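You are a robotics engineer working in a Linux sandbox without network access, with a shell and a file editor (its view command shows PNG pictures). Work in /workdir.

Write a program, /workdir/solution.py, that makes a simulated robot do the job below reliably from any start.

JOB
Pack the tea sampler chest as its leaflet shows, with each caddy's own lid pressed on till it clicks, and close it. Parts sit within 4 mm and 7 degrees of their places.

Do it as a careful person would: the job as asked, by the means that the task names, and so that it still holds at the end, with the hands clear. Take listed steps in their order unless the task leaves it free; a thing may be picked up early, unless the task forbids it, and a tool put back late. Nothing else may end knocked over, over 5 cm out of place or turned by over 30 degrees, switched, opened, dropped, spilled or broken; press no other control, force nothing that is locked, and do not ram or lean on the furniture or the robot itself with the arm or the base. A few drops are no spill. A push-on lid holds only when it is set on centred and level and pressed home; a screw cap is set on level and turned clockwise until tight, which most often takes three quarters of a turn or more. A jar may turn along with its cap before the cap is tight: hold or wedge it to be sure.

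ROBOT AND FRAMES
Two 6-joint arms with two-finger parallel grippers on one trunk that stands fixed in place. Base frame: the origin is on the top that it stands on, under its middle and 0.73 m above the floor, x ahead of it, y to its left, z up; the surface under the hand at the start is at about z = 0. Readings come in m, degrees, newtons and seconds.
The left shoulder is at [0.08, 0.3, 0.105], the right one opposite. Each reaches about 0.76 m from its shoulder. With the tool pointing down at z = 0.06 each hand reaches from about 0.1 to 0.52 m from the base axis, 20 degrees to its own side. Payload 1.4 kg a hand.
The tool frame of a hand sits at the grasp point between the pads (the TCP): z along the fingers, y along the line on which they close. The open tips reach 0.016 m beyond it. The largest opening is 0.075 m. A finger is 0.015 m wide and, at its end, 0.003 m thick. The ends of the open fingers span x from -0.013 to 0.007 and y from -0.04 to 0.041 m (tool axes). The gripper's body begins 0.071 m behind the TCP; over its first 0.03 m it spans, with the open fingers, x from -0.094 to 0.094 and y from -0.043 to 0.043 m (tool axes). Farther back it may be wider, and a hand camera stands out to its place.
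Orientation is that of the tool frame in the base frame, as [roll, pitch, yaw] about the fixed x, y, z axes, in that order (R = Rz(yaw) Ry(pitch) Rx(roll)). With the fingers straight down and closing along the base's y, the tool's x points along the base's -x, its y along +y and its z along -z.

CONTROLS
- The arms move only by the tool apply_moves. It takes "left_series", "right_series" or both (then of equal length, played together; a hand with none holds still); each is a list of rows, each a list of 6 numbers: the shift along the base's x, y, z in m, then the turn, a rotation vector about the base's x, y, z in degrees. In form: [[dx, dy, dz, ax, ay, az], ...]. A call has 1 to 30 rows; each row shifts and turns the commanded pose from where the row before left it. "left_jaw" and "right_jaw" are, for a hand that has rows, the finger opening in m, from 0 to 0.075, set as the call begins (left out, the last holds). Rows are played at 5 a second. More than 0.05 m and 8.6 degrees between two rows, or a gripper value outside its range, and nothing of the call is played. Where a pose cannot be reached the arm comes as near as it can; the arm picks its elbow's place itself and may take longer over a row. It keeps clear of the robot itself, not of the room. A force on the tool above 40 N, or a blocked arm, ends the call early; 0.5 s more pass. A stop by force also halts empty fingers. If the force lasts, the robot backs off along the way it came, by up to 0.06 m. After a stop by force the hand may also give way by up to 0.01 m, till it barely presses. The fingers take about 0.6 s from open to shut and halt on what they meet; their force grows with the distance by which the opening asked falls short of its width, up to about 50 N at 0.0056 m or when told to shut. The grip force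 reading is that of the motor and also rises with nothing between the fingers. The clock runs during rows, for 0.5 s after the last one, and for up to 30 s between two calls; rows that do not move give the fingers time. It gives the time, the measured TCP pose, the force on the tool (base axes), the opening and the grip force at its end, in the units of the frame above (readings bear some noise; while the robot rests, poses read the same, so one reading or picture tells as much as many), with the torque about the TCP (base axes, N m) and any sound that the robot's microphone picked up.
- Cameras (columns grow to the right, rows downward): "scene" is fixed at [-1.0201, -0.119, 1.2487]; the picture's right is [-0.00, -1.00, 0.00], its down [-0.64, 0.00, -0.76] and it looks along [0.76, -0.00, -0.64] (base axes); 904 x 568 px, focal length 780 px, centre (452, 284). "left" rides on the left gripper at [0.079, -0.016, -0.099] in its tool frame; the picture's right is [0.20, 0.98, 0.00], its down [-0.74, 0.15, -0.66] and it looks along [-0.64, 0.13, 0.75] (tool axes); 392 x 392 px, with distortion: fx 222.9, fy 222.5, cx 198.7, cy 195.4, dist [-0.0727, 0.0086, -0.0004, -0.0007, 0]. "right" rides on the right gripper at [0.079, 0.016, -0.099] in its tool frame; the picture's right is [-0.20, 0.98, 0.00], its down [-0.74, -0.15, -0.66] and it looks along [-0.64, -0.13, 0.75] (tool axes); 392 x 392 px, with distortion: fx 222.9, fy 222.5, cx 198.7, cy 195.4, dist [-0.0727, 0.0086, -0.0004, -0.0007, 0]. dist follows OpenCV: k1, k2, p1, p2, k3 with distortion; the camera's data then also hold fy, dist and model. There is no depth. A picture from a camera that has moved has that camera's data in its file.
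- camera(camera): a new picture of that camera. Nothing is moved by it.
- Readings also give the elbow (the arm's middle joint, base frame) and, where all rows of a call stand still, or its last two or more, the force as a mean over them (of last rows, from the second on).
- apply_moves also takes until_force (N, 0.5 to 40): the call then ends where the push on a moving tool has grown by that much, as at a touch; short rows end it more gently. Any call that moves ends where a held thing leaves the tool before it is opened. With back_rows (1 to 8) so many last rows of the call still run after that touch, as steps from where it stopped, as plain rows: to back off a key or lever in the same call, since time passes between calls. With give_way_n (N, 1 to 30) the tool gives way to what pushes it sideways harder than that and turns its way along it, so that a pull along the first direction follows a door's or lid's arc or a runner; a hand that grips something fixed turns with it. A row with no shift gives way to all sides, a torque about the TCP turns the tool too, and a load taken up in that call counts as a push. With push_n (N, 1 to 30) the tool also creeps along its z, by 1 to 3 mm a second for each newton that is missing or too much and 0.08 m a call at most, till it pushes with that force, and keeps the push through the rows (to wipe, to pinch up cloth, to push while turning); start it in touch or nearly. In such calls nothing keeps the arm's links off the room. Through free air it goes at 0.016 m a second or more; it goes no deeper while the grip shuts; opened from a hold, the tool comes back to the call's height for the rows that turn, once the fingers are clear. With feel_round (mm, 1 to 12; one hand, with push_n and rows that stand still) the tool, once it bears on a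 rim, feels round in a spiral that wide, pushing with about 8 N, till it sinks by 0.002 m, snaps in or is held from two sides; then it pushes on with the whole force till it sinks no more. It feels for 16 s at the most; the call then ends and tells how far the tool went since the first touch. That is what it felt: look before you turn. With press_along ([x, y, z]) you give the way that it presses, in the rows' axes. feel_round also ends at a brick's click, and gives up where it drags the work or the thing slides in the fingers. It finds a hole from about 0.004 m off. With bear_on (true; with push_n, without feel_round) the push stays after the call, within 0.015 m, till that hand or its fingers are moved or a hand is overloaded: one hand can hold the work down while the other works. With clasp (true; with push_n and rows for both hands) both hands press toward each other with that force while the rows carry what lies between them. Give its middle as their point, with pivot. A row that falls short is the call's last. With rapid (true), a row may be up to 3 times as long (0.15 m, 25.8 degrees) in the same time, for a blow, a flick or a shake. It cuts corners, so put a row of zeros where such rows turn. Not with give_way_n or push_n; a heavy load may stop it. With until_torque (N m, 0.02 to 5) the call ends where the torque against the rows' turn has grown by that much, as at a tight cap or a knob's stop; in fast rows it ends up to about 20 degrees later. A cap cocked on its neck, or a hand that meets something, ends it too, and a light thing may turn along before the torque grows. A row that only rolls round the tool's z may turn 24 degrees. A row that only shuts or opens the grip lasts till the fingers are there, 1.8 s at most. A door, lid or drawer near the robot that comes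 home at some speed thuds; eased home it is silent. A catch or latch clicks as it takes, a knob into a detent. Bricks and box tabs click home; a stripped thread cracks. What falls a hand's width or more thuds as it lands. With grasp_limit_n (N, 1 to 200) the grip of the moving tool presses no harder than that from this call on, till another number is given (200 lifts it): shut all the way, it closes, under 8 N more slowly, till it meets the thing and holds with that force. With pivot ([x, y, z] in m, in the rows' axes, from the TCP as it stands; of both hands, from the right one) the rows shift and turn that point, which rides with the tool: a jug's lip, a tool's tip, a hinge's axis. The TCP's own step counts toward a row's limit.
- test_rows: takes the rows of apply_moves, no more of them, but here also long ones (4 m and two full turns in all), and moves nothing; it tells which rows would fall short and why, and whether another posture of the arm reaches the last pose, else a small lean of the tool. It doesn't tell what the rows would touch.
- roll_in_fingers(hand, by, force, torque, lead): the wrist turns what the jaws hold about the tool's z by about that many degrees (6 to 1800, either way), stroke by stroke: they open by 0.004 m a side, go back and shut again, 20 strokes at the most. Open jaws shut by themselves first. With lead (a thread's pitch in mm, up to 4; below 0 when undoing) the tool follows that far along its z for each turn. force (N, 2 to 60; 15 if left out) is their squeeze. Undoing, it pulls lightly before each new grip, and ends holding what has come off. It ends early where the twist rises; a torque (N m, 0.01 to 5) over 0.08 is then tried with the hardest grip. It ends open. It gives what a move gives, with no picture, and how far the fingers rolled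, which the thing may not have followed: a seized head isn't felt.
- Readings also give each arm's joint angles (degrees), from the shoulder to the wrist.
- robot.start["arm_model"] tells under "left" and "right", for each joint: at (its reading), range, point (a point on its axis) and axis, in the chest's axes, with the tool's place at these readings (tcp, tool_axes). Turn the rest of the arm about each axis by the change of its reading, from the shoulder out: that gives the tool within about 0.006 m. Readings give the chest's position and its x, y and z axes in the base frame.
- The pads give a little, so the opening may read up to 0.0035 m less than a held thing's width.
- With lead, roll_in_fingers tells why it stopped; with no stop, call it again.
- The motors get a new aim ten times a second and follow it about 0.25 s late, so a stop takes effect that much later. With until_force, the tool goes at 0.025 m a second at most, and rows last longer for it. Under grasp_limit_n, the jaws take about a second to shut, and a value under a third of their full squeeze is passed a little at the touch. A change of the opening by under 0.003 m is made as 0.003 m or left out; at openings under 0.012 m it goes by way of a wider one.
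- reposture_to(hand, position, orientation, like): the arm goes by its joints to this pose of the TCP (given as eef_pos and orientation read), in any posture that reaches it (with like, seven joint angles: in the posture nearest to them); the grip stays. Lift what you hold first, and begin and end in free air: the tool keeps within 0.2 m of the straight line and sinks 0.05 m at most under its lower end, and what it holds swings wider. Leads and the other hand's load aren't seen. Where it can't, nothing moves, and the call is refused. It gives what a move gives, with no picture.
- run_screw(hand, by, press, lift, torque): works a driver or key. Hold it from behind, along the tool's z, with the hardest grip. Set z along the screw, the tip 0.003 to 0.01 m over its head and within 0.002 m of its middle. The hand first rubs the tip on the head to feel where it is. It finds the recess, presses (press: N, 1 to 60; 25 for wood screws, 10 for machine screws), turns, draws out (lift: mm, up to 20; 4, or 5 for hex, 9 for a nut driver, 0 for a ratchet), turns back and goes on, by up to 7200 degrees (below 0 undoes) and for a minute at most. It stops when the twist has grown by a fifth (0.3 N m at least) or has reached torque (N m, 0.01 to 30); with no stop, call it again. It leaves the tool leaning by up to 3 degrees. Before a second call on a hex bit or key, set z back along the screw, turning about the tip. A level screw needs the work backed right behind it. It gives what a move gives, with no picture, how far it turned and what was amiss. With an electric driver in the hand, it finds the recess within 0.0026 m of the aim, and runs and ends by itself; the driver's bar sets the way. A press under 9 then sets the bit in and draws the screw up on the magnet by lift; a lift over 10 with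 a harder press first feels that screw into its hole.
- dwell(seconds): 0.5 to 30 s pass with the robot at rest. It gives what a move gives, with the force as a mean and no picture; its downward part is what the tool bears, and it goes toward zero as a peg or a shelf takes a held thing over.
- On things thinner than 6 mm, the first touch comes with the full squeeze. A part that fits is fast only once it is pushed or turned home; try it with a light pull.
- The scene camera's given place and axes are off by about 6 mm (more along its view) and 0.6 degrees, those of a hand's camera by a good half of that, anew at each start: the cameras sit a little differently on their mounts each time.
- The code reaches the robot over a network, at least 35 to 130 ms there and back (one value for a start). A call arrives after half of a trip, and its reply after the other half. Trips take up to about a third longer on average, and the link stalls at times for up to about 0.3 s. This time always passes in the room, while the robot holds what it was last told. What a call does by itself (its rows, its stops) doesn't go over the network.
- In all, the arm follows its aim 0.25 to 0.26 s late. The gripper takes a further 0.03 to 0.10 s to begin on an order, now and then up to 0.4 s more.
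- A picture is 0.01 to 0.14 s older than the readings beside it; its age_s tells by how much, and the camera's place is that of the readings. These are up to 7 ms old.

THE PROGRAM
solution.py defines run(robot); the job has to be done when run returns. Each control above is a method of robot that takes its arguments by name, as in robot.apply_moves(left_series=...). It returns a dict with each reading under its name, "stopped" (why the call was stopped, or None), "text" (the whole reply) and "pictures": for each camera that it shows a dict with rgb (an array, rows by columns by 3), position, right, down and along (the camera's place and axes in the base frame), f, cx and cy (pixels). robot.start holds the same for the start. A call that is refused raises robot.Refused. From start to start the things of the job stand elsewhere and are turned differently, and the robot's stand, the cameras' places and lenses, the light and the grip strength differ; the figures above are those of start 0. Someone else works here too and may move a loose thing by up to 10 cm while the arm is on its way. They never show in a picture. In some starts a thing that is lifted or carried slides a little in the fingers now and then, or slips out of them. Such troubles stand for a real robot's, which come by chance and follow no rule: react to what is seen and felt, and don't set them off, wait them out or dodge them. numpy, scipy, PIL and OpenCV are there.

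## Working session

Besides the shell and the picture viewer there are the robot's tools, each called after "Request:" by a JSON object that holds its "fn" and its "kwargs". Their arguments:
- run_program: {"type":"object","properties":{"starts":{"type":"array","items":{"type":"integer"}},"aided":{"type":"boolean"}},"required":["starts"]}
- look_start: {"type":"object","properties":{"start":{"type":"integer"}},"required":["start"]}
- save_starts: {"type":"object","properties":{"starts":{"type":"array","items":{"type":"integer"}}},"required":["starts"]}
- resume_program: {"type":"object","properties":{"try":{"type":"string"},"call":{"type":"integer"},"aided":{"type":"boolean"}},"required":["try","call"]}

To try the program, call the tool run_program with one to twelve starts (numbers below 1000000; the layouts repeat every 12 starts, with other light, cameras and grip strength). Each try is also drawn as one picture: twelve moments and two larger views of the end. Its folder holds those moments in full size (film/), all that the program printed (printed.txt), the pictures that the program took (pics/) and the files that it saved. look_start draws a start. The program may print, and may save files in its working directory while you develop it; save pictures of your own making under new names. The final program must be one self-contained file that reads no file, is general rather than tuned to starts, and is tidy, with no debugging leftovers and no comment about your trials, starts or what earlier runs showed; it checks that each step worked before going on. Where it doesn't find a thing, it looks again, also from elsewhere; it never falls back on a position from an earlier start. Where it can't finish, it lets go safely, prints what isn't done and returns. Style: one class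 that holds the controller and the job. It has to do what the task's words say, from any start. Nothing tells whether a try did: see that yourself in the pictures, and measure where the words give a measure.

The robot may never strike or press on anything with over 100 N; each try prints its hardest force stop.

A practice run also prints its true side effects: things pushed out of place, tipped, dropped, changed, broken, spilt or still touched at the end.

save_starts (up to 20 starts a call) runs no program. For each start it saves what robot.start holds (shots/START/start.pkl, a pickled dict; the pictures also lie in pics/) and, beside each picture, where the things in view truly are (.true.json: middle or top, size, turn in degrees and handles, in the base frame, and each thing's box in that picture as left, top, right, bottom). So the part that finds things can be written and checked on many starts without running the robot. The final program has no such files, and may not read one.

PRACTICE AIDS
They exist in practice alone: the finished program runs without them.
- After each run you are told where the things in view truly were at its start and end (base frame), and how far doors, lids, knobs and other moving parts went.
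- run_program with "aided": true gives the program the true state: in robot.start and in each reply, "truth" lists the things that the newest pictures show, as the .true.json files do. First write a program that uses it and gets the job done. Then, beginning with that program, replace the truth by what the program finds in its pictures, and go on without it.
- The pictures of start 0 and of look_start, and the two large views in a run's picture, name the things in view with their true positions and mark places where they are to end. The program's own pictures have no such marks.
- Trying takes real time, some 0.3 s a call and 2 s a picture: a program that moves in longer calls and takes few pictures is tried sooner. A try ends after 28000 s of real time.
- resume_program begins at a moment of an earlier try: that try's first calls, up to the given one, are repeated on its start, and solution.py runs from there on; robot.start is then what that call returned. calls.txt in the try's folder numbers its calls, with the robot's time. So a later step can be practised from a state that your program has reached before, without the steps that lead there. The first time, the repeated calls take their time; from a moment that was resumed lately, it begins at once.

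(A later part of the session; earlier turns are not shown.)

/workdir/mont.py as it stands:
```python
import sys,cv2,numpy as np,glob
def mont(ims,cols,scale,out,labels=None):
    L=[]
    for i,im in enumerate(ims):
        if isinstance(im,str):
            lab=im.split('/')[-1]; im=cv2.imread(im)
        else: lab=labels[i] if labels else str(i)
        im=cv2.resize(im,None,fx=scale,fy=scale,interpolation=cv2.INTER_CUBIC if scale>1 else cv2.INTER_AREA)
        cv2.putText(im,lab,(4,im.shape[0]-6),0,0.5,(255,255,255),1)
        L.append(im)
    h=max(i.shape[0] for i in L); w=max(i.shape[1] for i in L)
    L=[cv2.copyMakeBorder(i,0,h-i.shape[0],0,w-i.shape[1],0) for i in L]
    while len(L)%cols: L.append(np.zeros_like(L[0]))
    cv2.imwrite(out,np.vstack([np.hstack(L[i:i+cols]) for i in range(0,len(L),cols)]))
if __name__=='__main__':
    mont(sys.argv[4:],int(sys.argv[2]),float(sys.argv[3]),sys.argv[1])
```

View /workdir/v/a.png

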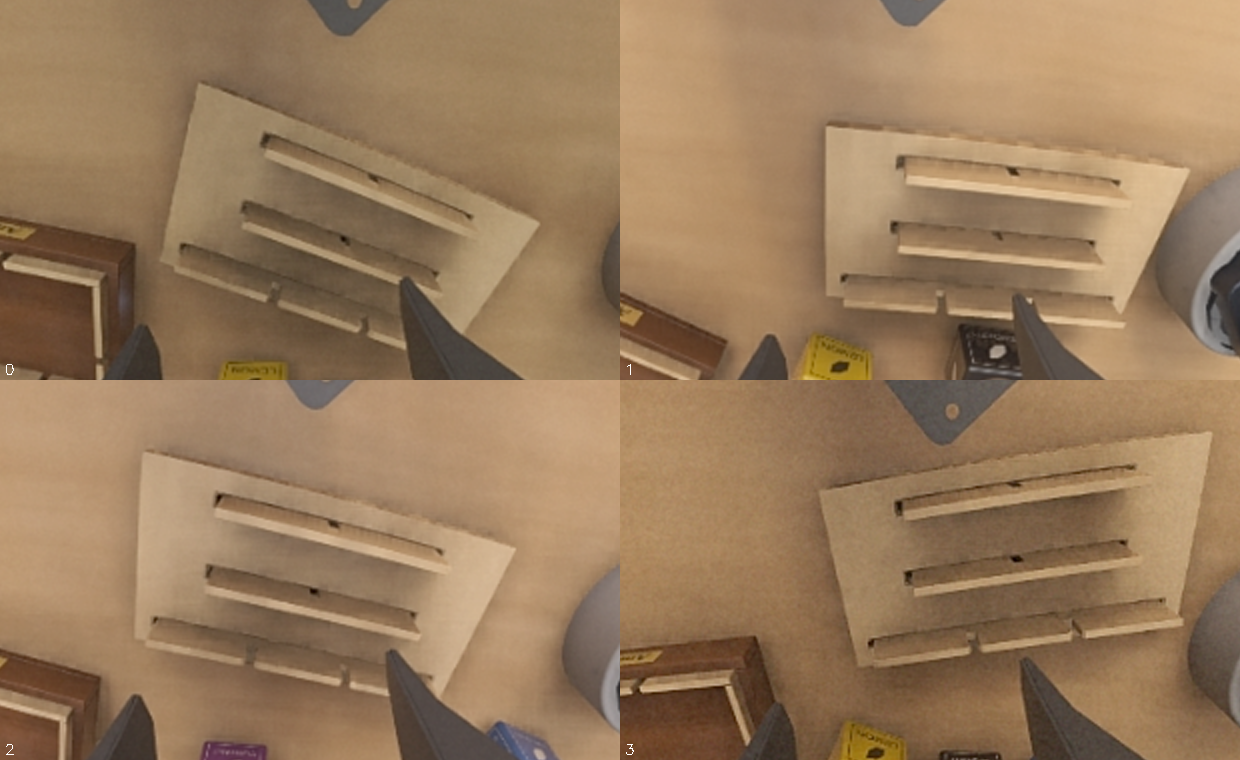

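```bash
cd /workdir && ls && wc -l packer.py dev.py dv.py && cat packer.py
```

```text
__pycache__
cal5.pkl
dev.py
dv.py
edge.py
mont.py
packer.py
pics
res.pkl
runs
shots
solution.py
start0
t1.py
t10.py
t11.py
t12.py
t13.py
t14.py
t15.py
t16.py
t17.py
t18.py
t19.py
t2.py
t20.py
t21.py
t3.py
t4.py
t5.py
t6.py
t7.py
t8.py
t9.py
v
vis.py
  788 packer.py
   45 dev.py
  100 dv.py
  933 total
"""Packs the tea sampler chest: dividers, caddies, caddy lids, chest lid.

Every part is located by fitting its edges in the pictures of a hand camera.  The same fits
calibrate the arms, whose readings are off by some millimetres and degrees.  Poses are 4 x 4
matrices in metres, shapes are written in millimetres.
"""
from types import SimpleNamespace

import cv2
import numpy as np
from numpy.linalg import inv, norm
from scipy.linalg import eigh
from scipy.spatial import ConvexHull
from scipy.spatial.transform import Rotation

MM = 1e-3
DEG = np.pi / 180
MM_DEG = np.array([MM] * 3 + [DEG] * 3)

# Arm: joint limits, dead band from friction and stiffness (N m / rad) of the six joints.
LOWER = np.array([-140, -84, 12, -85, -80, -114]) * DEG
UPPER = np.array([140, 112, 170, 85.5, 80, 114]) * DEG
DEAD_BAND = np.array([0.12, 0.6, 0.45, 0.3, 0.2, 0.3]) * DEG
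STIFFNESS = np.array([80, 80, 80, 10, 10, 10.0])
WRIST_TO_TCP = np.array([0.044, 0, 0.1663])
TRAVEL_HEIGHT = 0.125
RACK_HEIGHT, RACK_PITCH = 0.022, 0.033
FINGERS_DOWN = np.diag([-1.0, 1, -1])
CAMERA_MOUNT = {'right': [79, 16.2, -99.2, -29.48, -36.24, 96.78],
                'left': [79, -16.2, -99.2, -34.36, -27.96, 74.73]}

# Calibration of an arm, in mm and degrees: joint offsets, sag of joints 2 to 5, play of joint 1,
# shift and turn of the camera on its mount, of the arm's foot, and of the tool in this posture.
CALIBRATION = np.r_[np.zeros(6), 0.38, 0.35, -0.9, -0.8, 0.12, np.zeros(10), -0.4, np.zeros(7)]
CALIBRATION_SPREAD = np.r_[0.7, 0.7, 0.7, 2.5, 2, 2.5, 0.2, 0.3, 0.3, 0.4, 0.03,
                           3, 3, 3, 0.3, 0.3, 0.3, 3, 3, 2, 0.2, 0.3, 0.5,
                           0.4, 0.4, 0.4, 0.1, 0.1, 0.1]

# How an edge shows: its inner side is paler, darker or painted, it is any step, or a thin line.
PALE, DARK, PAINT, STEP, LINE = range(5)
# The paints in RGB, in a light in which the table looks like TABLE.
TABLE = np.array([160, 120, 82.0])
PAINTS = {'red': [170, 42, 38], 'yellow': [176, 136, 26], 'green': [66, 102, 40],
          'blue': [52, 84, 134], 'purple': [104, 42, 92], 'black': [50, 42, 40]}
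SURFACES = {'table': TABLE, 'shade': [110, 82, 58], 'wood': [84, 47, 28], 'paper': [165, 152, 145],
            **PAINTS, 'blue side': [98, 102, 122]}
# The leaflet's plan: each caddy's cell, in mm in the chest's frame, whose plate faces -y.
CELLS = {'red': (-51, 25.5), 'yellow': (0, 25.5), 'green': (51, 25.5),
         'blue': (-51, -25.5), 'purple': (0, -25.5), 'black': (51, -25.5)}
# The kinds of things.  turns: like positions in a full turn; error: how well a fit tells the pose
# (mm, degrees); level and plan: the height at which it is sought from above, and nested rectangles
# (half length, half width, sign) in which its mark is or is not expected there.
KINDS = {
    'chest': SimpleNamespace(turns=2, error=[0.15, 0.15, 0.2, 0.1, 0.1, 0.07], level=40, mark='ridge', proof=300,
                             plan=[(80, 54, 1), (73, 48, 0), (62, 36, -1)]),
    'divider': SimpleNamespace(turns=2, error=[0.3, 0.1, 0.5, 0.5, 0.3, 0.1], level=39, mark='ridge', proof=200,
                               plan=[(1.3, 3, -1), (1, 3, 1)]),
    'caddy': SimpleNamespace(turns=4, error=[0.4, 0.4, 0.7, 1, 1, 0.7], level=33, mark='paint', proof=85,
                             plan=[(45, 45, -1), (34, 34, 0), (24, 24, 1)]),
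    'lid': SimpleNamespace(turns=24, error=[0.3, 0.3, 0.8, 2, 2, 1], level=11, mark='paint', proof=50,
                           plan=[(32, 32, -1), (24, 24, 0), (17, 17, 1)]),
    'cover': SimpleNamespace(turns=2, error=[0.3, 0.3, 0.4, 0.2, 0.2, 0.1], level=30, mark='wood', proof=200,
                             plan=[(115, 90, -1), (95, 70, 0), (85, 60, 1)]),
    'jaws': SimpleNamespace(turns=1, error=[0.4, 0.3, 0.5, 0.5, 0.5, 0.5])}
# How far a thing may have shifted unnoticed: on the table, and in the fingers.
RESTING = np.array([4, 4, 0.2, 0.2, 0.2, 5.0])
SLIPPING = np.array([3, 0.3, 3, 1, 6, 0.7])
D = dict(lx=78.4, ly=52.85, t=3.6, slot=2.75, rim=30.7, floor=7.4,
         dt=1.95, dl=78.0, ds=52.0, dh=34.0, notch=2.75, nd=17.0,
         cw=21.9, cr=3.0, ch=46.5, nr=17.0, nh=55.3, fr=15.4, lw=17.6, l0=6.0, l1=41.0,
         cap=20.0, caph=13.7, capr=1.0, ring=14.2,
         vx=85.0, vy=59.5, vh=44.0, wx=71.3, wy=45.7, bar=6.8, hx=20.0, hy=5.5, hh=66.0, vw=6.0,
         f0=8.8, f1=7.0, fz=15.0, ft=3.4, fs=0.95, fo=9.25, fn=5.0, fg=-0.55, fi=3.6)


class TeaChestPacker:
    """The controller of the two arms, and the job."""

    def __init__(self, robot):
        self.robot = robot
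        self.state = np.zeros(0)
        self.covariance = np.zeros((0, 0))
        self.arms = {}
        for side, sign in (('right', 1), ('left', -1)):
            self.arms[side] = SimpleNamespace(
                side=side, sign=sign, foot=np.array([0.06, -0.3 * sign]), joints=None, play=0.0, held=None,
                heading=np.zeros(6), bias=np.zeros(6), last_look=np.zeros(6),
                slot=self.add_unknowns(CALIBRATION, CALIBRATION_SPREAD))
        self.right, self.left = self.arms['right'], self.arms['left']
        self.take_readings(robot.start)
        for arm in self.arms.values():
            arm.command = self.forward(arm, arm.joints)
        self.things, self.nothing = [], self.add_unknowns(np.zeros(6), np.zeros(6))
        self.chest = self.add_thing('chest', 'chest', self.chest_shape())
        self.dividers = [self.add_thing('long divider', 'divider', self.divider_shape(D['dl']))]
        self.dividers += [self.add_thing('short divider', 'divider', self.divider_shape(D['ds']))
                          for _ in range(2)]
        self.caddies = {colour: self.add_thing(colour + ' caddy', 'caddy', self.caddy_shape(), colour)
                        for colour in CELLS}
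        self.lids = {colour: self.add_thing(colour + ' lid', 'lid', self.lid_shape(), colour)
                     for colour in CELLS}
        self.cover = self.add_thing('chest lid', 'cover', self.cover_shape())

    # ------------------------------------------------------------------ poses

    @staticmethod
    def pose(rotation=np.eye(3), position=(0, 0, 0)):
        result = np.eye(4)
        result[:3, :3], result[:3, 3] = rotation, position
        return result

    def motion(self, vector):
        """The pose of a shift followed by a rotation vector."""
        vector = np.asarray(vector, float)
        return self.pose(cv2.Rodrigues(vector[3:])[0], vector[:3])

    @staticmethod
    def vector(pose):
        return np.r_[pose[:3, 3], Rotation.from_matrix(pose[:3, :3]).as_rotvec()]

    def flat(self, x=0.0, y=0.0, z=0.0, yaw=0.0):
        return self.motion([x, y, z, 0, 0, yaw])

    @staticmethod
    def carry(pose, points):
        return np.asarray(points) @ pose[:3, :3].T + pose[:3, 3]

    @staticmethod
    def yaw_of(pose):
        return np.arctan2(pose[1, 0], pose[0, 0])

    @staticmethod
    def turn(axis, angle):
        return cv2.Rodrigues(np.eye(3)[axis] * angle)[0]

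    def hand_pose(self, position, yaw, tilt=0.0):
        """Fingers down, the camera looking along yaw; a tilt points the fingers that way too."""
        return self.pose(self.turn(2, yaw) @ self.turn(1, -tilt) @ FINGERS_DOWN, position)

    # ------------------------------------------------------------------ arm model

    def forward(self, arm, joints):
        """The tool's pose by the arm's drawing."""
        forearm = joints[1] + joints[2] - np.pi / 2
        pitch = forearm + joints[3] - np.pi / 2
        out = (0.02 + 0.264 * np.sin(joints[1]) + 0.245 * np.cos(forearm)
               + 0.06 * np.sin(forearm) - 0.074 * np.sin(pitch))
        height = (0.105 + 0.264 * np.cos(joints[1]) - 0.245 * np.sin(forearm)
                  + 0.06 * np.cos(forearm) - 0.074 * np.cos(pitch))
        wrist = [0.06 + out * np.cos(joints[0]), -0.3 * arm.sign + out * np.sin(joints[0]), height]
        rotation = (self.turn(2, joints[0]) @ self.turn(1, pitch) @ self.turn(0, joints[4])
                    @ self.turn(2, joints[5]) @ FINGERS_DOWN)
        return self.pose(rotation, wrist + rotation @ WRIST_TO_TCP)

    def inverse(self, arm, pose):
        """The joints for a pose by the arm's drawing, whatever their limits."""
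        x, y, z = pose[:3, 3] - pose[:3, :3] @ WRIST_TO_TCP - [0.06, -0.3 * arm.sign, 0.105]
        azimuth = np.arctan2(y, x)
        local = self.turn(2, -azimuth) @ pose[:3, :3] @ FINGERS_DOWN
        pitch = np.arctan2(local[0, 2], local[2, 2])
        out, up = np.hypot(x, y) - 0.02 + 0.074 * np.sin(pitch), z + 0.074 * np.cos(pitch)
        span, lower, upper = np.hypot(out, up), np.hypot(0.245, 0.06), 0.264
        at_shoulder = np.arccos(np.clip((upper**2 + span**2 - lower**2) / (2 * upper * span), -1, 1))
        at_elbow = np.arccos(np.clip((upper**2 + lower**2 - span**2) / (2 * upper * lower), -1, 1))
        shoulder = np.arctan2(out, up) - at_shoulder
        elbow = np.pi - at_elbow + np.arctan2(0.06, 0.245)
        return np.array([azimuth, shoulder, elbow, pitch - shoulder - elbow + np.pi,
                         -np.arcsin(local[1, 2]), np.arctan2(local[1, 0], local[1, 1])])

    def jacobian(self, arm, joints):
        here = self.forward(arm, joints)
        return np.array([self.difference(self.forward(arm, joints + step), here) / 1e-6
                         for step in 1e-6 * np.eye(6)]).T

    @staticmethod
    def difference(pose, origin):
        """Shift and rotation vector from origin to pose, in base axes."""
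        turn = Rotation.from_matrix(pose[:3, :3] @ origin[:3, :3].T).as_rotvec()
        return np.r_[pose[:3, 3] - origin[:3, 3], turn]

    @staticmethod
    def joint_errors(calibration, joints, play):
        """How far the links stand from their motors' readings."""
        loads = [np.sin(joints[1]), np.cos(joints[1] + joints[2] - 1.81) - 1,
                 -np.sin(joints[1:4].sum()), np.sin(joints[4])]
        return (calibration[:6] + np.r_[-calibration[10] * play, calibration[6:10] * loads, 0]) * DEG

    def tool(self, arm, joints=None, calibration=None):
        """The tool's true pose, as far as the arm is calibrated."""
        joints = arm.joints if joints is None else joints
        calibration = self.state[arm.slot] if calibration is None else calibration
        true_joints = joints + self.joint_errors(calibration, joints, arm.play)
        return (self.motion(calibration[17:23] * MM_DEG) @ self.forward(arm, true_joints)
                @ self.motion(calibration[23:] * MM_DEG))

    def mount(self, arm, calibration=None):
        """The camera's pose in the tool frame."""
        calibration = self.state[arm.slot] if calibration is None else calibration
        return (self.motion(CAMERA_MOUNT[arm.side] * MM_DEG)
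                @ self.motion(calibration[11:17] * MM_DEG))

    def solve(self, arm, pose):
        """The joint readings at which the tool truly has this pose."""
        calibration = self.state[arm.slot]
        true_joints = self.inverse(arm, inv(self.motion(calibration[17:23] * MM_DEG)) @ pose
                                   @ inv(self.motion(calibration[23:] * MM_DEG)))
        joints = true_joints - self.joint_errors(calibration, true_joints, arm.play)
        joints = true_joints - self.joint_errors(calibration, joints, arm.play)
        swing = joints[0] - arm.joints[0]
        if abs(swing) > 0.04 * DEG:
            joints[0] += (np.sign(swing) - arm.play) * calibration[10] * DEG
        return joints

    def margin(self, arm, pose):
        """The least distance of a joint from its limit at this pose; negative out of reach."""
        joints = self.solve(arm, pose)
        if joints[2] < 15 * DEG:
            return -1.0
        return min((joints - LOWER).min(), (UPPER - joints).min())

    # ------------------------------------------------------------------ motion

    def take_readings(self, reply):
        for side, arm in self.arms.items():
            raw = np.array(reply[side + '_joint angles'])[[0, 1, 3, 4, 5, 6]] * DEG
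            joints = (raw - [0, 0, 0, 0, np.pi / 2, 0]) * [arm.sign, 1, 1, 1, -arm.sign, -arm.sign]
            turn = Rotation.from_euler('xyz', reply[side + '_orientation'], degrees=True)
            read = self.pose(turn.as_matrix(), reply[side + '_eef_pos'])
            weights = np.array([5, 5, 5, 1, 1, 1.0])
            rows = np.vstack([self.jacobian(arm, joints) * weights[:, None], np.eye(6)])
            miss = np.r_[self.difference(read, self.forward(arm, joints)) * weights, np.zeros(6)]
            joints += np.linalg.lstsq(rows, miss, rcond=None)[0]
            if arm.joints is not None:
                arm.play = np.clip(arm.play + (joints[0] - arm.joints[0]) / (0.12 * DEG), -1, 1)
            arm.joints = joints
            arm.gap = reply[side + '_finger_gap']
            arm.force = np.array(reply.get(side + '_mean force', reply[side + '_ft_force']))
        self.reply = reply

    def play_rows(self, arm, commands, **options):
        """Sends joint commands as rows.  Tells whether all of them were played."""
        rows, last = [], arm.command
        for joints in commands:
            goal = self.forward(arm, joints)
            step = self.difference(goal, last)
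            parts = int(max(norm(step[:3]) / 0.049, norm(step[3:]) / (8.5 * DEG))) + 1
            rows += [np.r_[step[:3], step[3:] / DEG] / parts] * parts
            last = goal
        for first in range(0, len(rows), 30):
            series = [row.tolist() for row in rows[first:first + 30]]
            reply = self.robot.apply_moves(**{arm.side + '_series': series}, **options)
            self.take_readings(reply)
            if reply['stopped'] or any('hand' in key for key in reply):
                arm.command, arm.bias = self.forward(arm, arm.joints), np.zeros(6)
                return False
        arm.command = last
        return True

    def follow(self, arm, path, touching=False, **options):
        """Leads the joints along a path, with the lead that their friction needs."""
        commands, last = [], arm.joints
        for joints in path:
            moving = np.abs(joints - last) > 0.03 * DEG
            arm.heading = np.where(moving, np.sign(joints - last), arm.heading)
            last = np.where(moving, joints, last)
            commands.append(np.clip(joints + arm.bias + arm.heading * DEAD_BAND,
                                    LOWER - 2 * DEG, UPPER + 2 * DEG))
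        done = self.play_rows(arm, commands, **options)
        if done and not touching:
            lag = commands[-1] - arm.joints - arm.heading * DEAD_BAND
            arm.bias += 0.6 * np.clip(lag - arm.bias, -DEG, DEG)
        return done

    def line(self, arm, start, goal, pace=0.02):
< truncated lines 317-580 >
...ace(**vars(arm))
        jaws = SimpleNamespace(kind='jaws', shape=self.jaws_shape(arm.gap), tint=np.ones(3),
                               parent=arm, base=np.eye(4), slot=self.nothing)
        return SimpleNamespace(arm=arm, jaws=jaws, lens=picture['dist'], surfaces=None,
                               rgb=cv2.GaussianBlur(picture['rgb'].astype(np.float32), (0, 0), 0.6),
                               focal=np.array([picture['f'], picture['fy']]),
                               centre=np.array([picture['cx'], picture['cy']]) - 0.5)

    @staticmethod
    def project(view, points):
        depth = np.maximum(points[..., 2], 1e-3)
        x, y = points[..., 0] / depth, points[..., 1] / depth
        square = np.minimum(x * x + y * y, 4)
        k1, k2, p1, p2, _ = view.lens
        scale = 1 + k1 * square + k2 * square**2 + 2 * p1 * y + 2 * p2 * x
        return np.stack([x * scale + p2 * square, y * scale + p1 * square], -1) * view.focal + view.centre

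    @staticmethod
    def inside(view, pixels):
        return ((pixels > 3) & (pixels < np.array(view.rgb.shape[1::-1]) - 4)).all(-1)

    @staticmethod
    def sample(view, pixels):
        return cv2.remap(view.rgb, pixels.astype(np.float32), None, cv2.INTER_CUBIC,
                         borderMode=cv2.BORDER_REPLICATE).clip(0)

    @staticmethod
    def placed_solids(shape, pose, margin):
        return [planes @ inv(pose) - [0, 0, 0, margin] for planes in shape.solids]

    def obstacles(self, view, thing):
        """The solids, in the camera's frame, that may hide a thing."""
        solids = []
        for other in self.things + [view.jaws]:
            if other is not thing and other.base is not None:
                margin = 2 * MM if other is view.jaws else 0.5 * MM
                solids += self.placed_solids(other.shape, self.seen_from(view.arm, other), margin)
        if thing.kind == 'divider' and thing.parent is None:
            solids.append(np.array([[0, 0, 1, -RACK_HEIGHT]]) @ self.camera_pose(view.arm))
        return solids

    @staticmethod
    def hidden(points, solids):
        """Which points have a solid between themselves and the camera."""
        planes = np.vstack(solids)
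        firsts = np.cumsum([0] + [len(solid) for solid in solids[:-1]])
        slopes = points @ planes[:, :3].T + 1e-12
        crossings = -planes[:, 3] / slopes
        entries = np.maximum.reduceat(np.where(slopes < 0, crossings, 0).clip(0), firsts, axis=1)
        exits = np.minimum.reduceat(np.where(slopes > 0, crossings, 1).clip(None, 1), firsts, axis=1)
        return (entries < exits).any(1)

    def visible_edges(self, view, thing, pose, obstacles):
        """A thing's edge points that the picture shows, with their tangents and outward normals."""
        edges, rotation = thing.shape.edges, pose[:3, :3]
        points, tangents = self.carry(pose, edges[:, :3]), edges[:, 3:6] @ rotation.T
        normals = np.cross(tangents, points)
        normals /= norm(normals, axis=1)[:, None]
        facing = (normals * (edges[:, 6:9] @ rotation.T)).sum(1)
        normals *= np.sign(facing)[:, None]
        points += edges[:, 9:10].clip(0) * normals
        shown = (abs(facing) > np.where(edges[:, 9] >= 0, 0.707, np.where(edges[:, 10] == LINE, 0.3, 0.15))) & self.inside(view, self.project(view, points))
        own = [] if thing is view.jaws else self.placed_solids(thing.shape, pose, -0.2 * MM)
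        if obstacles or own:
            shown[shown] = ~self.hidden(points[shown], obstacles + own)
        return points[shown], tangents[shown], normals[shown], edges[shown, 10].astype(int)

    def find_edges(self, view, thing, pose, obstacles, reach):
        """Searches across each visible edge, reach pixels to either side.

        Returns how far outside of the model each was found, how that changes with the pose,
        and how clear it is.
        """
        points, tangents, normals, cues = self.visible_edges(view, thing, pose, obstacles)
        if not len(points):
            return np.zeros(0), np.zeros((0, 6)), np.zeros(0)
        pixels = self.project(view, points)
        lens = np.stack([self.project(view, points + step) - pixels for step in 1e-5 * np.eye(3)], -1) / 1e-5
        along = np.einsum('nij,nj->ni', lens, tangents)
        along /= norm(along, axis=1)[:, None]
        across = along[:, ::-1] * [-1, 1]
        across *= np.sign(np.einsum('ni,nij,nj->n', across, lens, normals))[:, None]
        steps = np.arange(-reach - 2.5, reach + 2.6, 0.5)
        grid = pixels[:, None] + steps[:, None] * across[:, None]
        profile = sum(self.sample(view, grid + side * along[:, None]) for side in (-1.3, 0, 1.3)) / 3

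        fall, level = profile[:, 3:-5] - profile[:, 5:-3], profile[:, 4:-4]
        ridge = (level - (profile[:, :-8] + profile[:, 8:]) / 2) / 2
        strength = norm(np.where(cues[:, None, None] == LINE, ridge, fall), axis=2) / 3**0.5
        wanted = np.array([np.ones(3), -np.ones(3), thing.tint])[cues.clip(0, PAINT)]
        change = fall / (level + 10)
        agreement = np.einsum('nsc,nc->ns', change, wanted) / (norm(change, axis=2) * norm(wanted, axis=1)[:, None] + 1e-9)
        clarity = strength * np.where(cues[:, None] > PAINT, 1, (1.5 * agreement - 0.3).clip(0, 1))
        before, middle, after = strength[:, :-2], strength[:, 1:-1], strength[:, 2:]
        clarity = clarity[:, 1:-1] * (middle >= before) * (middle >= after)
        best = np.arange(len(points)), np.argmax(clarity * np.exp(-0.5 * (steps[5:-5] / reach)**2), 1)
        offsets = steps[5:-5][best[1]] + 0.25 * (before - after)[best] / np.minimum((before - 2 * middle + after)[best], -1e-6)
        offsets -= 0.22 * np.sign(fall[:, 1:-1].sum(2)[best]) * (cues != LINE)

        gradients = np.einsum('ni,nij->nj', across, lens) @ pose[:3, :3]
        rows = np.c_[gradients, np.cross(self.carry(inv(pose), points), gradients)]
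        weights = np.minimum(clarity[best] / 8, 1) * (clarity[best] > 1.8) * ((cues <= PAINT) | (reach < 6))
        return np.where(weights > 0, offsets, 0), rows, weights

    def fit_pose(self, view, thing, start, covariance, reaches):
        """Fits a thing's pose before the camera to the picture, from a start of this covariance."""
        pose, prior, obstacles = start, inv(covariance), self.obstacles(view, thing)
        for reach in reaches:
            offsets, rows, clarity = self.find_edges(view, thing, pose, obstacles, reach)
            drift, step = self.vector(inv(start) @ pose), np.zeros(6)
            for softness in (0.5, 0.3, 0.2, 0.2):
                misses = offsets - rows @ step
                weighted = rows.T * clarity / (1 + (misses / (softness * reach))**2) / (0.25 * reach)**2
                step = np.linalg.solve(weighted @ rows + prior, weighted @ offsets - prior @ drift)
            pose = pose @ self.motion(step)
        misses = offsets - rows @ step
        matched = (clarity > 0) & (abs(misses) < 0.9)
        level = rows[:, :2] / (norm(rows[:, :3], axis=1)[:, None] + 1e-9)
        share = eigh(level[matched].T @ level[matched] + np.eye(2), level.T @ level + np.eye(2))[0][0]
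        evidence = np.where(matched, clarity, -1) @ norm(rows[:, :3], axis=1) * 3.5 * MM
        return SimpleNamespace(view=view, pose=pose, information=weighted @ rows, slope=-weighted @ misses,
                               matched=matched.sum(), share=share, evidence=evidence)

    # ------------------------------------------------------------------ finding things

    def uncovered(self, view, thing):
        """The pixels that show neither the gripper nor a known thing other than this one."""
        mask = np.ones(view.rgb.shape[:2], np.uint8)
        mask[int(0.75 * len(mask)):] = 0
        for other in self.things + [view.jaws]:
            if other is not thing and other.base is not None:
                for hull in other.shape.hulls:
                    points = self.carry(self.seen_from(view.arm, other), hull)
                    if points[:, 2].min() > 0.02:
                        cv2.fillConvexPoly(mask, cv2.convexHull(self.project(view, points).astype(np.int32)), 0)
        return cv2.erode(mask, np.ones((7, 7)))

    def surface(self, view, name):
        """The pixels whose colour is nearest to that of the named surface."""
        if view.surfaces is None:
            def tone(rgb):
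                logs = np.log(rgb + 10)
                return logs - 0.65 * logs.mean(-1, keepdims=True)
            tones, palette = tone(view.rgb), tone(np.array(list(SURFACES.values()), np.float32))
            for _ in range(2):
                view.surfaces = norm(tones[:, :, None] - palette, axis=3).argmin(2)
                table = view.surfaces[:len(tones) * 2 // 3] < 2
                if table.mean() > 0.1:
                    tones = tones - np.median(tones[:len(table)][table], axis=0) + palette[0]
        return np.array([key.startswith(name) for key in SURFACES])[view.surfaces]

    def proposals(self, view, thing):
        """Table poses at which a view from above looks most like the thing."""
        kind, camera, cell = KINDS[thing.kind], self.camera_pose(view.arm), 2 * MM
        middle = camera[:2, 3] + 0.12 * camera[:2, 2] / norm(camera[:2, 2])
        places = middle + cell * np.dstack(np.meshgrid(*[np.arange(-150, 150)] * 2))
        points = self.carry(inv(camera), np.dstack([places, np.full((300, 300), kind.level * MM)]))
        pixels = self.project(view, points).astype(np.float32)

        def from_above(image):
            return cv2.remap(image.astype(np.float32), pixels, None, cv2.INTER_LINEAR)
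        if kind.mark == 'ridge':
            light = np.log(from_above(view.rgb.mean(2)) + 10)
            mark = cv2.morphologyEx(light, cv2.MORPH_TOPHAT, np.ones((5, 5))).clip(0, 0.25) / 0.25
        else:
            mark = from_above(self.surface(view, thing.colour if kind.mark == 'paint' else kind.mark))
        shown = from_above(self.uncovered(view, thing)) > 0.5
        paper = cv2.blur(from_above(self.surface(view, 'paper')) * shown, (45, 45)) > 0.3
        mark = cv2.GaussianBlur(np.where(shown, mark, 0.3 * (kind.mark != 'paint')) * ~paper, (0, 0), 1)
        yaws = [0.0] if kind.mark == 'paint' else np.arange(-90, 90, 4) * DEG
        scores = np.array([cv2.filter2D(mark, -1, self.template(thing, yaw, cell), borderType=cv2.BORDER_CONSTANT)
                           for yaw in yaws])
        best, found = scores.max(0) * (norm(points, axis=2) < 0.4), []
        for _ in range(4):
            row, column = np.unravel_index(best.argmax(), best.shape)
            if best[row, column] < 0.12:
                break
            yaw = yaws[scores[:, row, column].argmax()]
            turns = np.arange(0, 90, 18) * DEG if thing.kind == 'caddy' else [0]
            found += [self.flat(*places[row, column], thing.rest, yaw + turn) for turn in turns]
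            best[norm(places - places[row, column], axis=2) < 0.025] = 0
        racked = [other for other in self.dividers if other is not thing and other.parent is None and other.base is not None]
        if thing.kind == 'divider' and racked:
            found = [self.frame(racked[0]) @ self.flat(y=grooves * RACK_PITCH) for grooves in (-2, -1, 1, 2)]
        return found

    def template(self, thing, yaw, cell):
        plan = np.array(KINDS[thing.kind].plan, float)
        plan[:, :2] *= [thing.shape.size[0] if thing.kind == 'divider' else MM, MM]
        half = int(norm(plan[0, :2]) / cell) + 1
        places = abs(cell * np.dstack(np.meshgrid(*[np.arange(-half, half + 1)] * 2)) @ self.turn(2, yaw)[:2, :2])
        signs = np.zeros(places.shape[:2])
        for *sizes, sign in plan:
            signs[(places < sizes).all(2)] = sign
        return (signs > 0) / (signs > 0).sum() - (signs < 0) / (signs < 0).sum()

    def uncertainty(self, arm, thing):
        """The covariance of a thing's pose before the camera."""
        rows = self.sensitivity(arm, thing, self.state)
        return rows @ self.covariance @ rows.T + self.variance(KINDS[thing.kind].error)

    def nearest_turn(self, thing, pose, reference):
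        """Of the poses in which the thing looks the same, that nearest to a reference."""
        step = 2 * np.pi / KINDS[thing.kind].turns
        return pose @ self.flat(yaw=step * round(self.yaw_of(inv(pose) @ reference) / step))

    def track(self, view, thing):
        """Refines a thing's pose from a picture.  Tells whether it shows where it is expected."""
        slack = SLIPPING if thing is view.arm.held else RESTING
        start, covariance = self.seen_from(view.arm, thing), self.uncertainty(view.arm, thing)
        narrow, wide = (self.fit_pose(view, thing, start, covariance + self.variance(slack), reaches)
                        for reaches in ((3, 2, 2), (10, 7, 5, 3, 2, 2)))
        fit = wide if wide.matched > 1.05 * narrow.matched else narrow
        if fit.matched < 20 or fit.share < 0.5:
            return False
        if not self.agrees(fit, start, covariance):
            self.loosen(thing, slack)
        self.absorb(view.arm, thing, fit)
        return True

    def agrees(self, fit, expected, covariance):
        pull = fit.information @ self.vector(inv(expected) @ fit.pose) - fit.slope
        pull = np.linalg.solve(np.eye(6) + fit.information @ covariance, pull)
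        return pull @ covariance @ pull < 18

    def best_fit(self, view, thing):
        """The most convincing fit of a thing anywhere on the table in this picture, or None."""
        camera, fits = self.camera_pose(view.arm), []
        probe = SimpleNamespace(**{**vars(thing), 'parent': None, 'slot': self.nothing})
        for probe.base in self.proposals(view, thing):
            covariance = self.uncertainty(view.arm, probe) + self.variance(RESTING * [2, 2, 1, 1, 1, 2])
            start = inv(camera) @ (probe.base if thing.base is None
                                   else self.nearest_turn(thing, probe.base, self.frame(thing)))
            reaches = (6, 4, 3, 2, 2) if thing.kind == 'divider' else (16, 11, 7, 4, 3, 2, 2)
            fits.append(self.fit_pose(view, thing, start, covariance, reaches))
        view.fits = fits
        fits = [fit for fit in fits if fit.share > 0.5 and fit.evidence > KINDS[thing.kind].proof]
        return max(fits, key=lambda fit: fit.evidence, default=None)

    def search(self, views, thing):
        """Seeks a thing all over some pictures.  Tells whether it was found."""
        fits = [fit for fit in (self.best_fit(view, thing) for view in views) if fit]
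        if not fits:
            return False
        fit = max(fits, key=lambda fit: fit.evidence)
        arm = fit.view.arm
        if thing.base is None or not self.agrees(fit, self.seen_from(arm, thing), self.uncertainty(arm, thing)):
            pose = self.camera_pose(arm) @ fit.pose
            self.attach(thing, None, self.flat(*pose[:2, 3], thing.rest, self.yaw_of(pose)), RESTING * [10, 10, 1, 1, 1, 5])
        self.absorb(arm, thing, fit)
        return True
```

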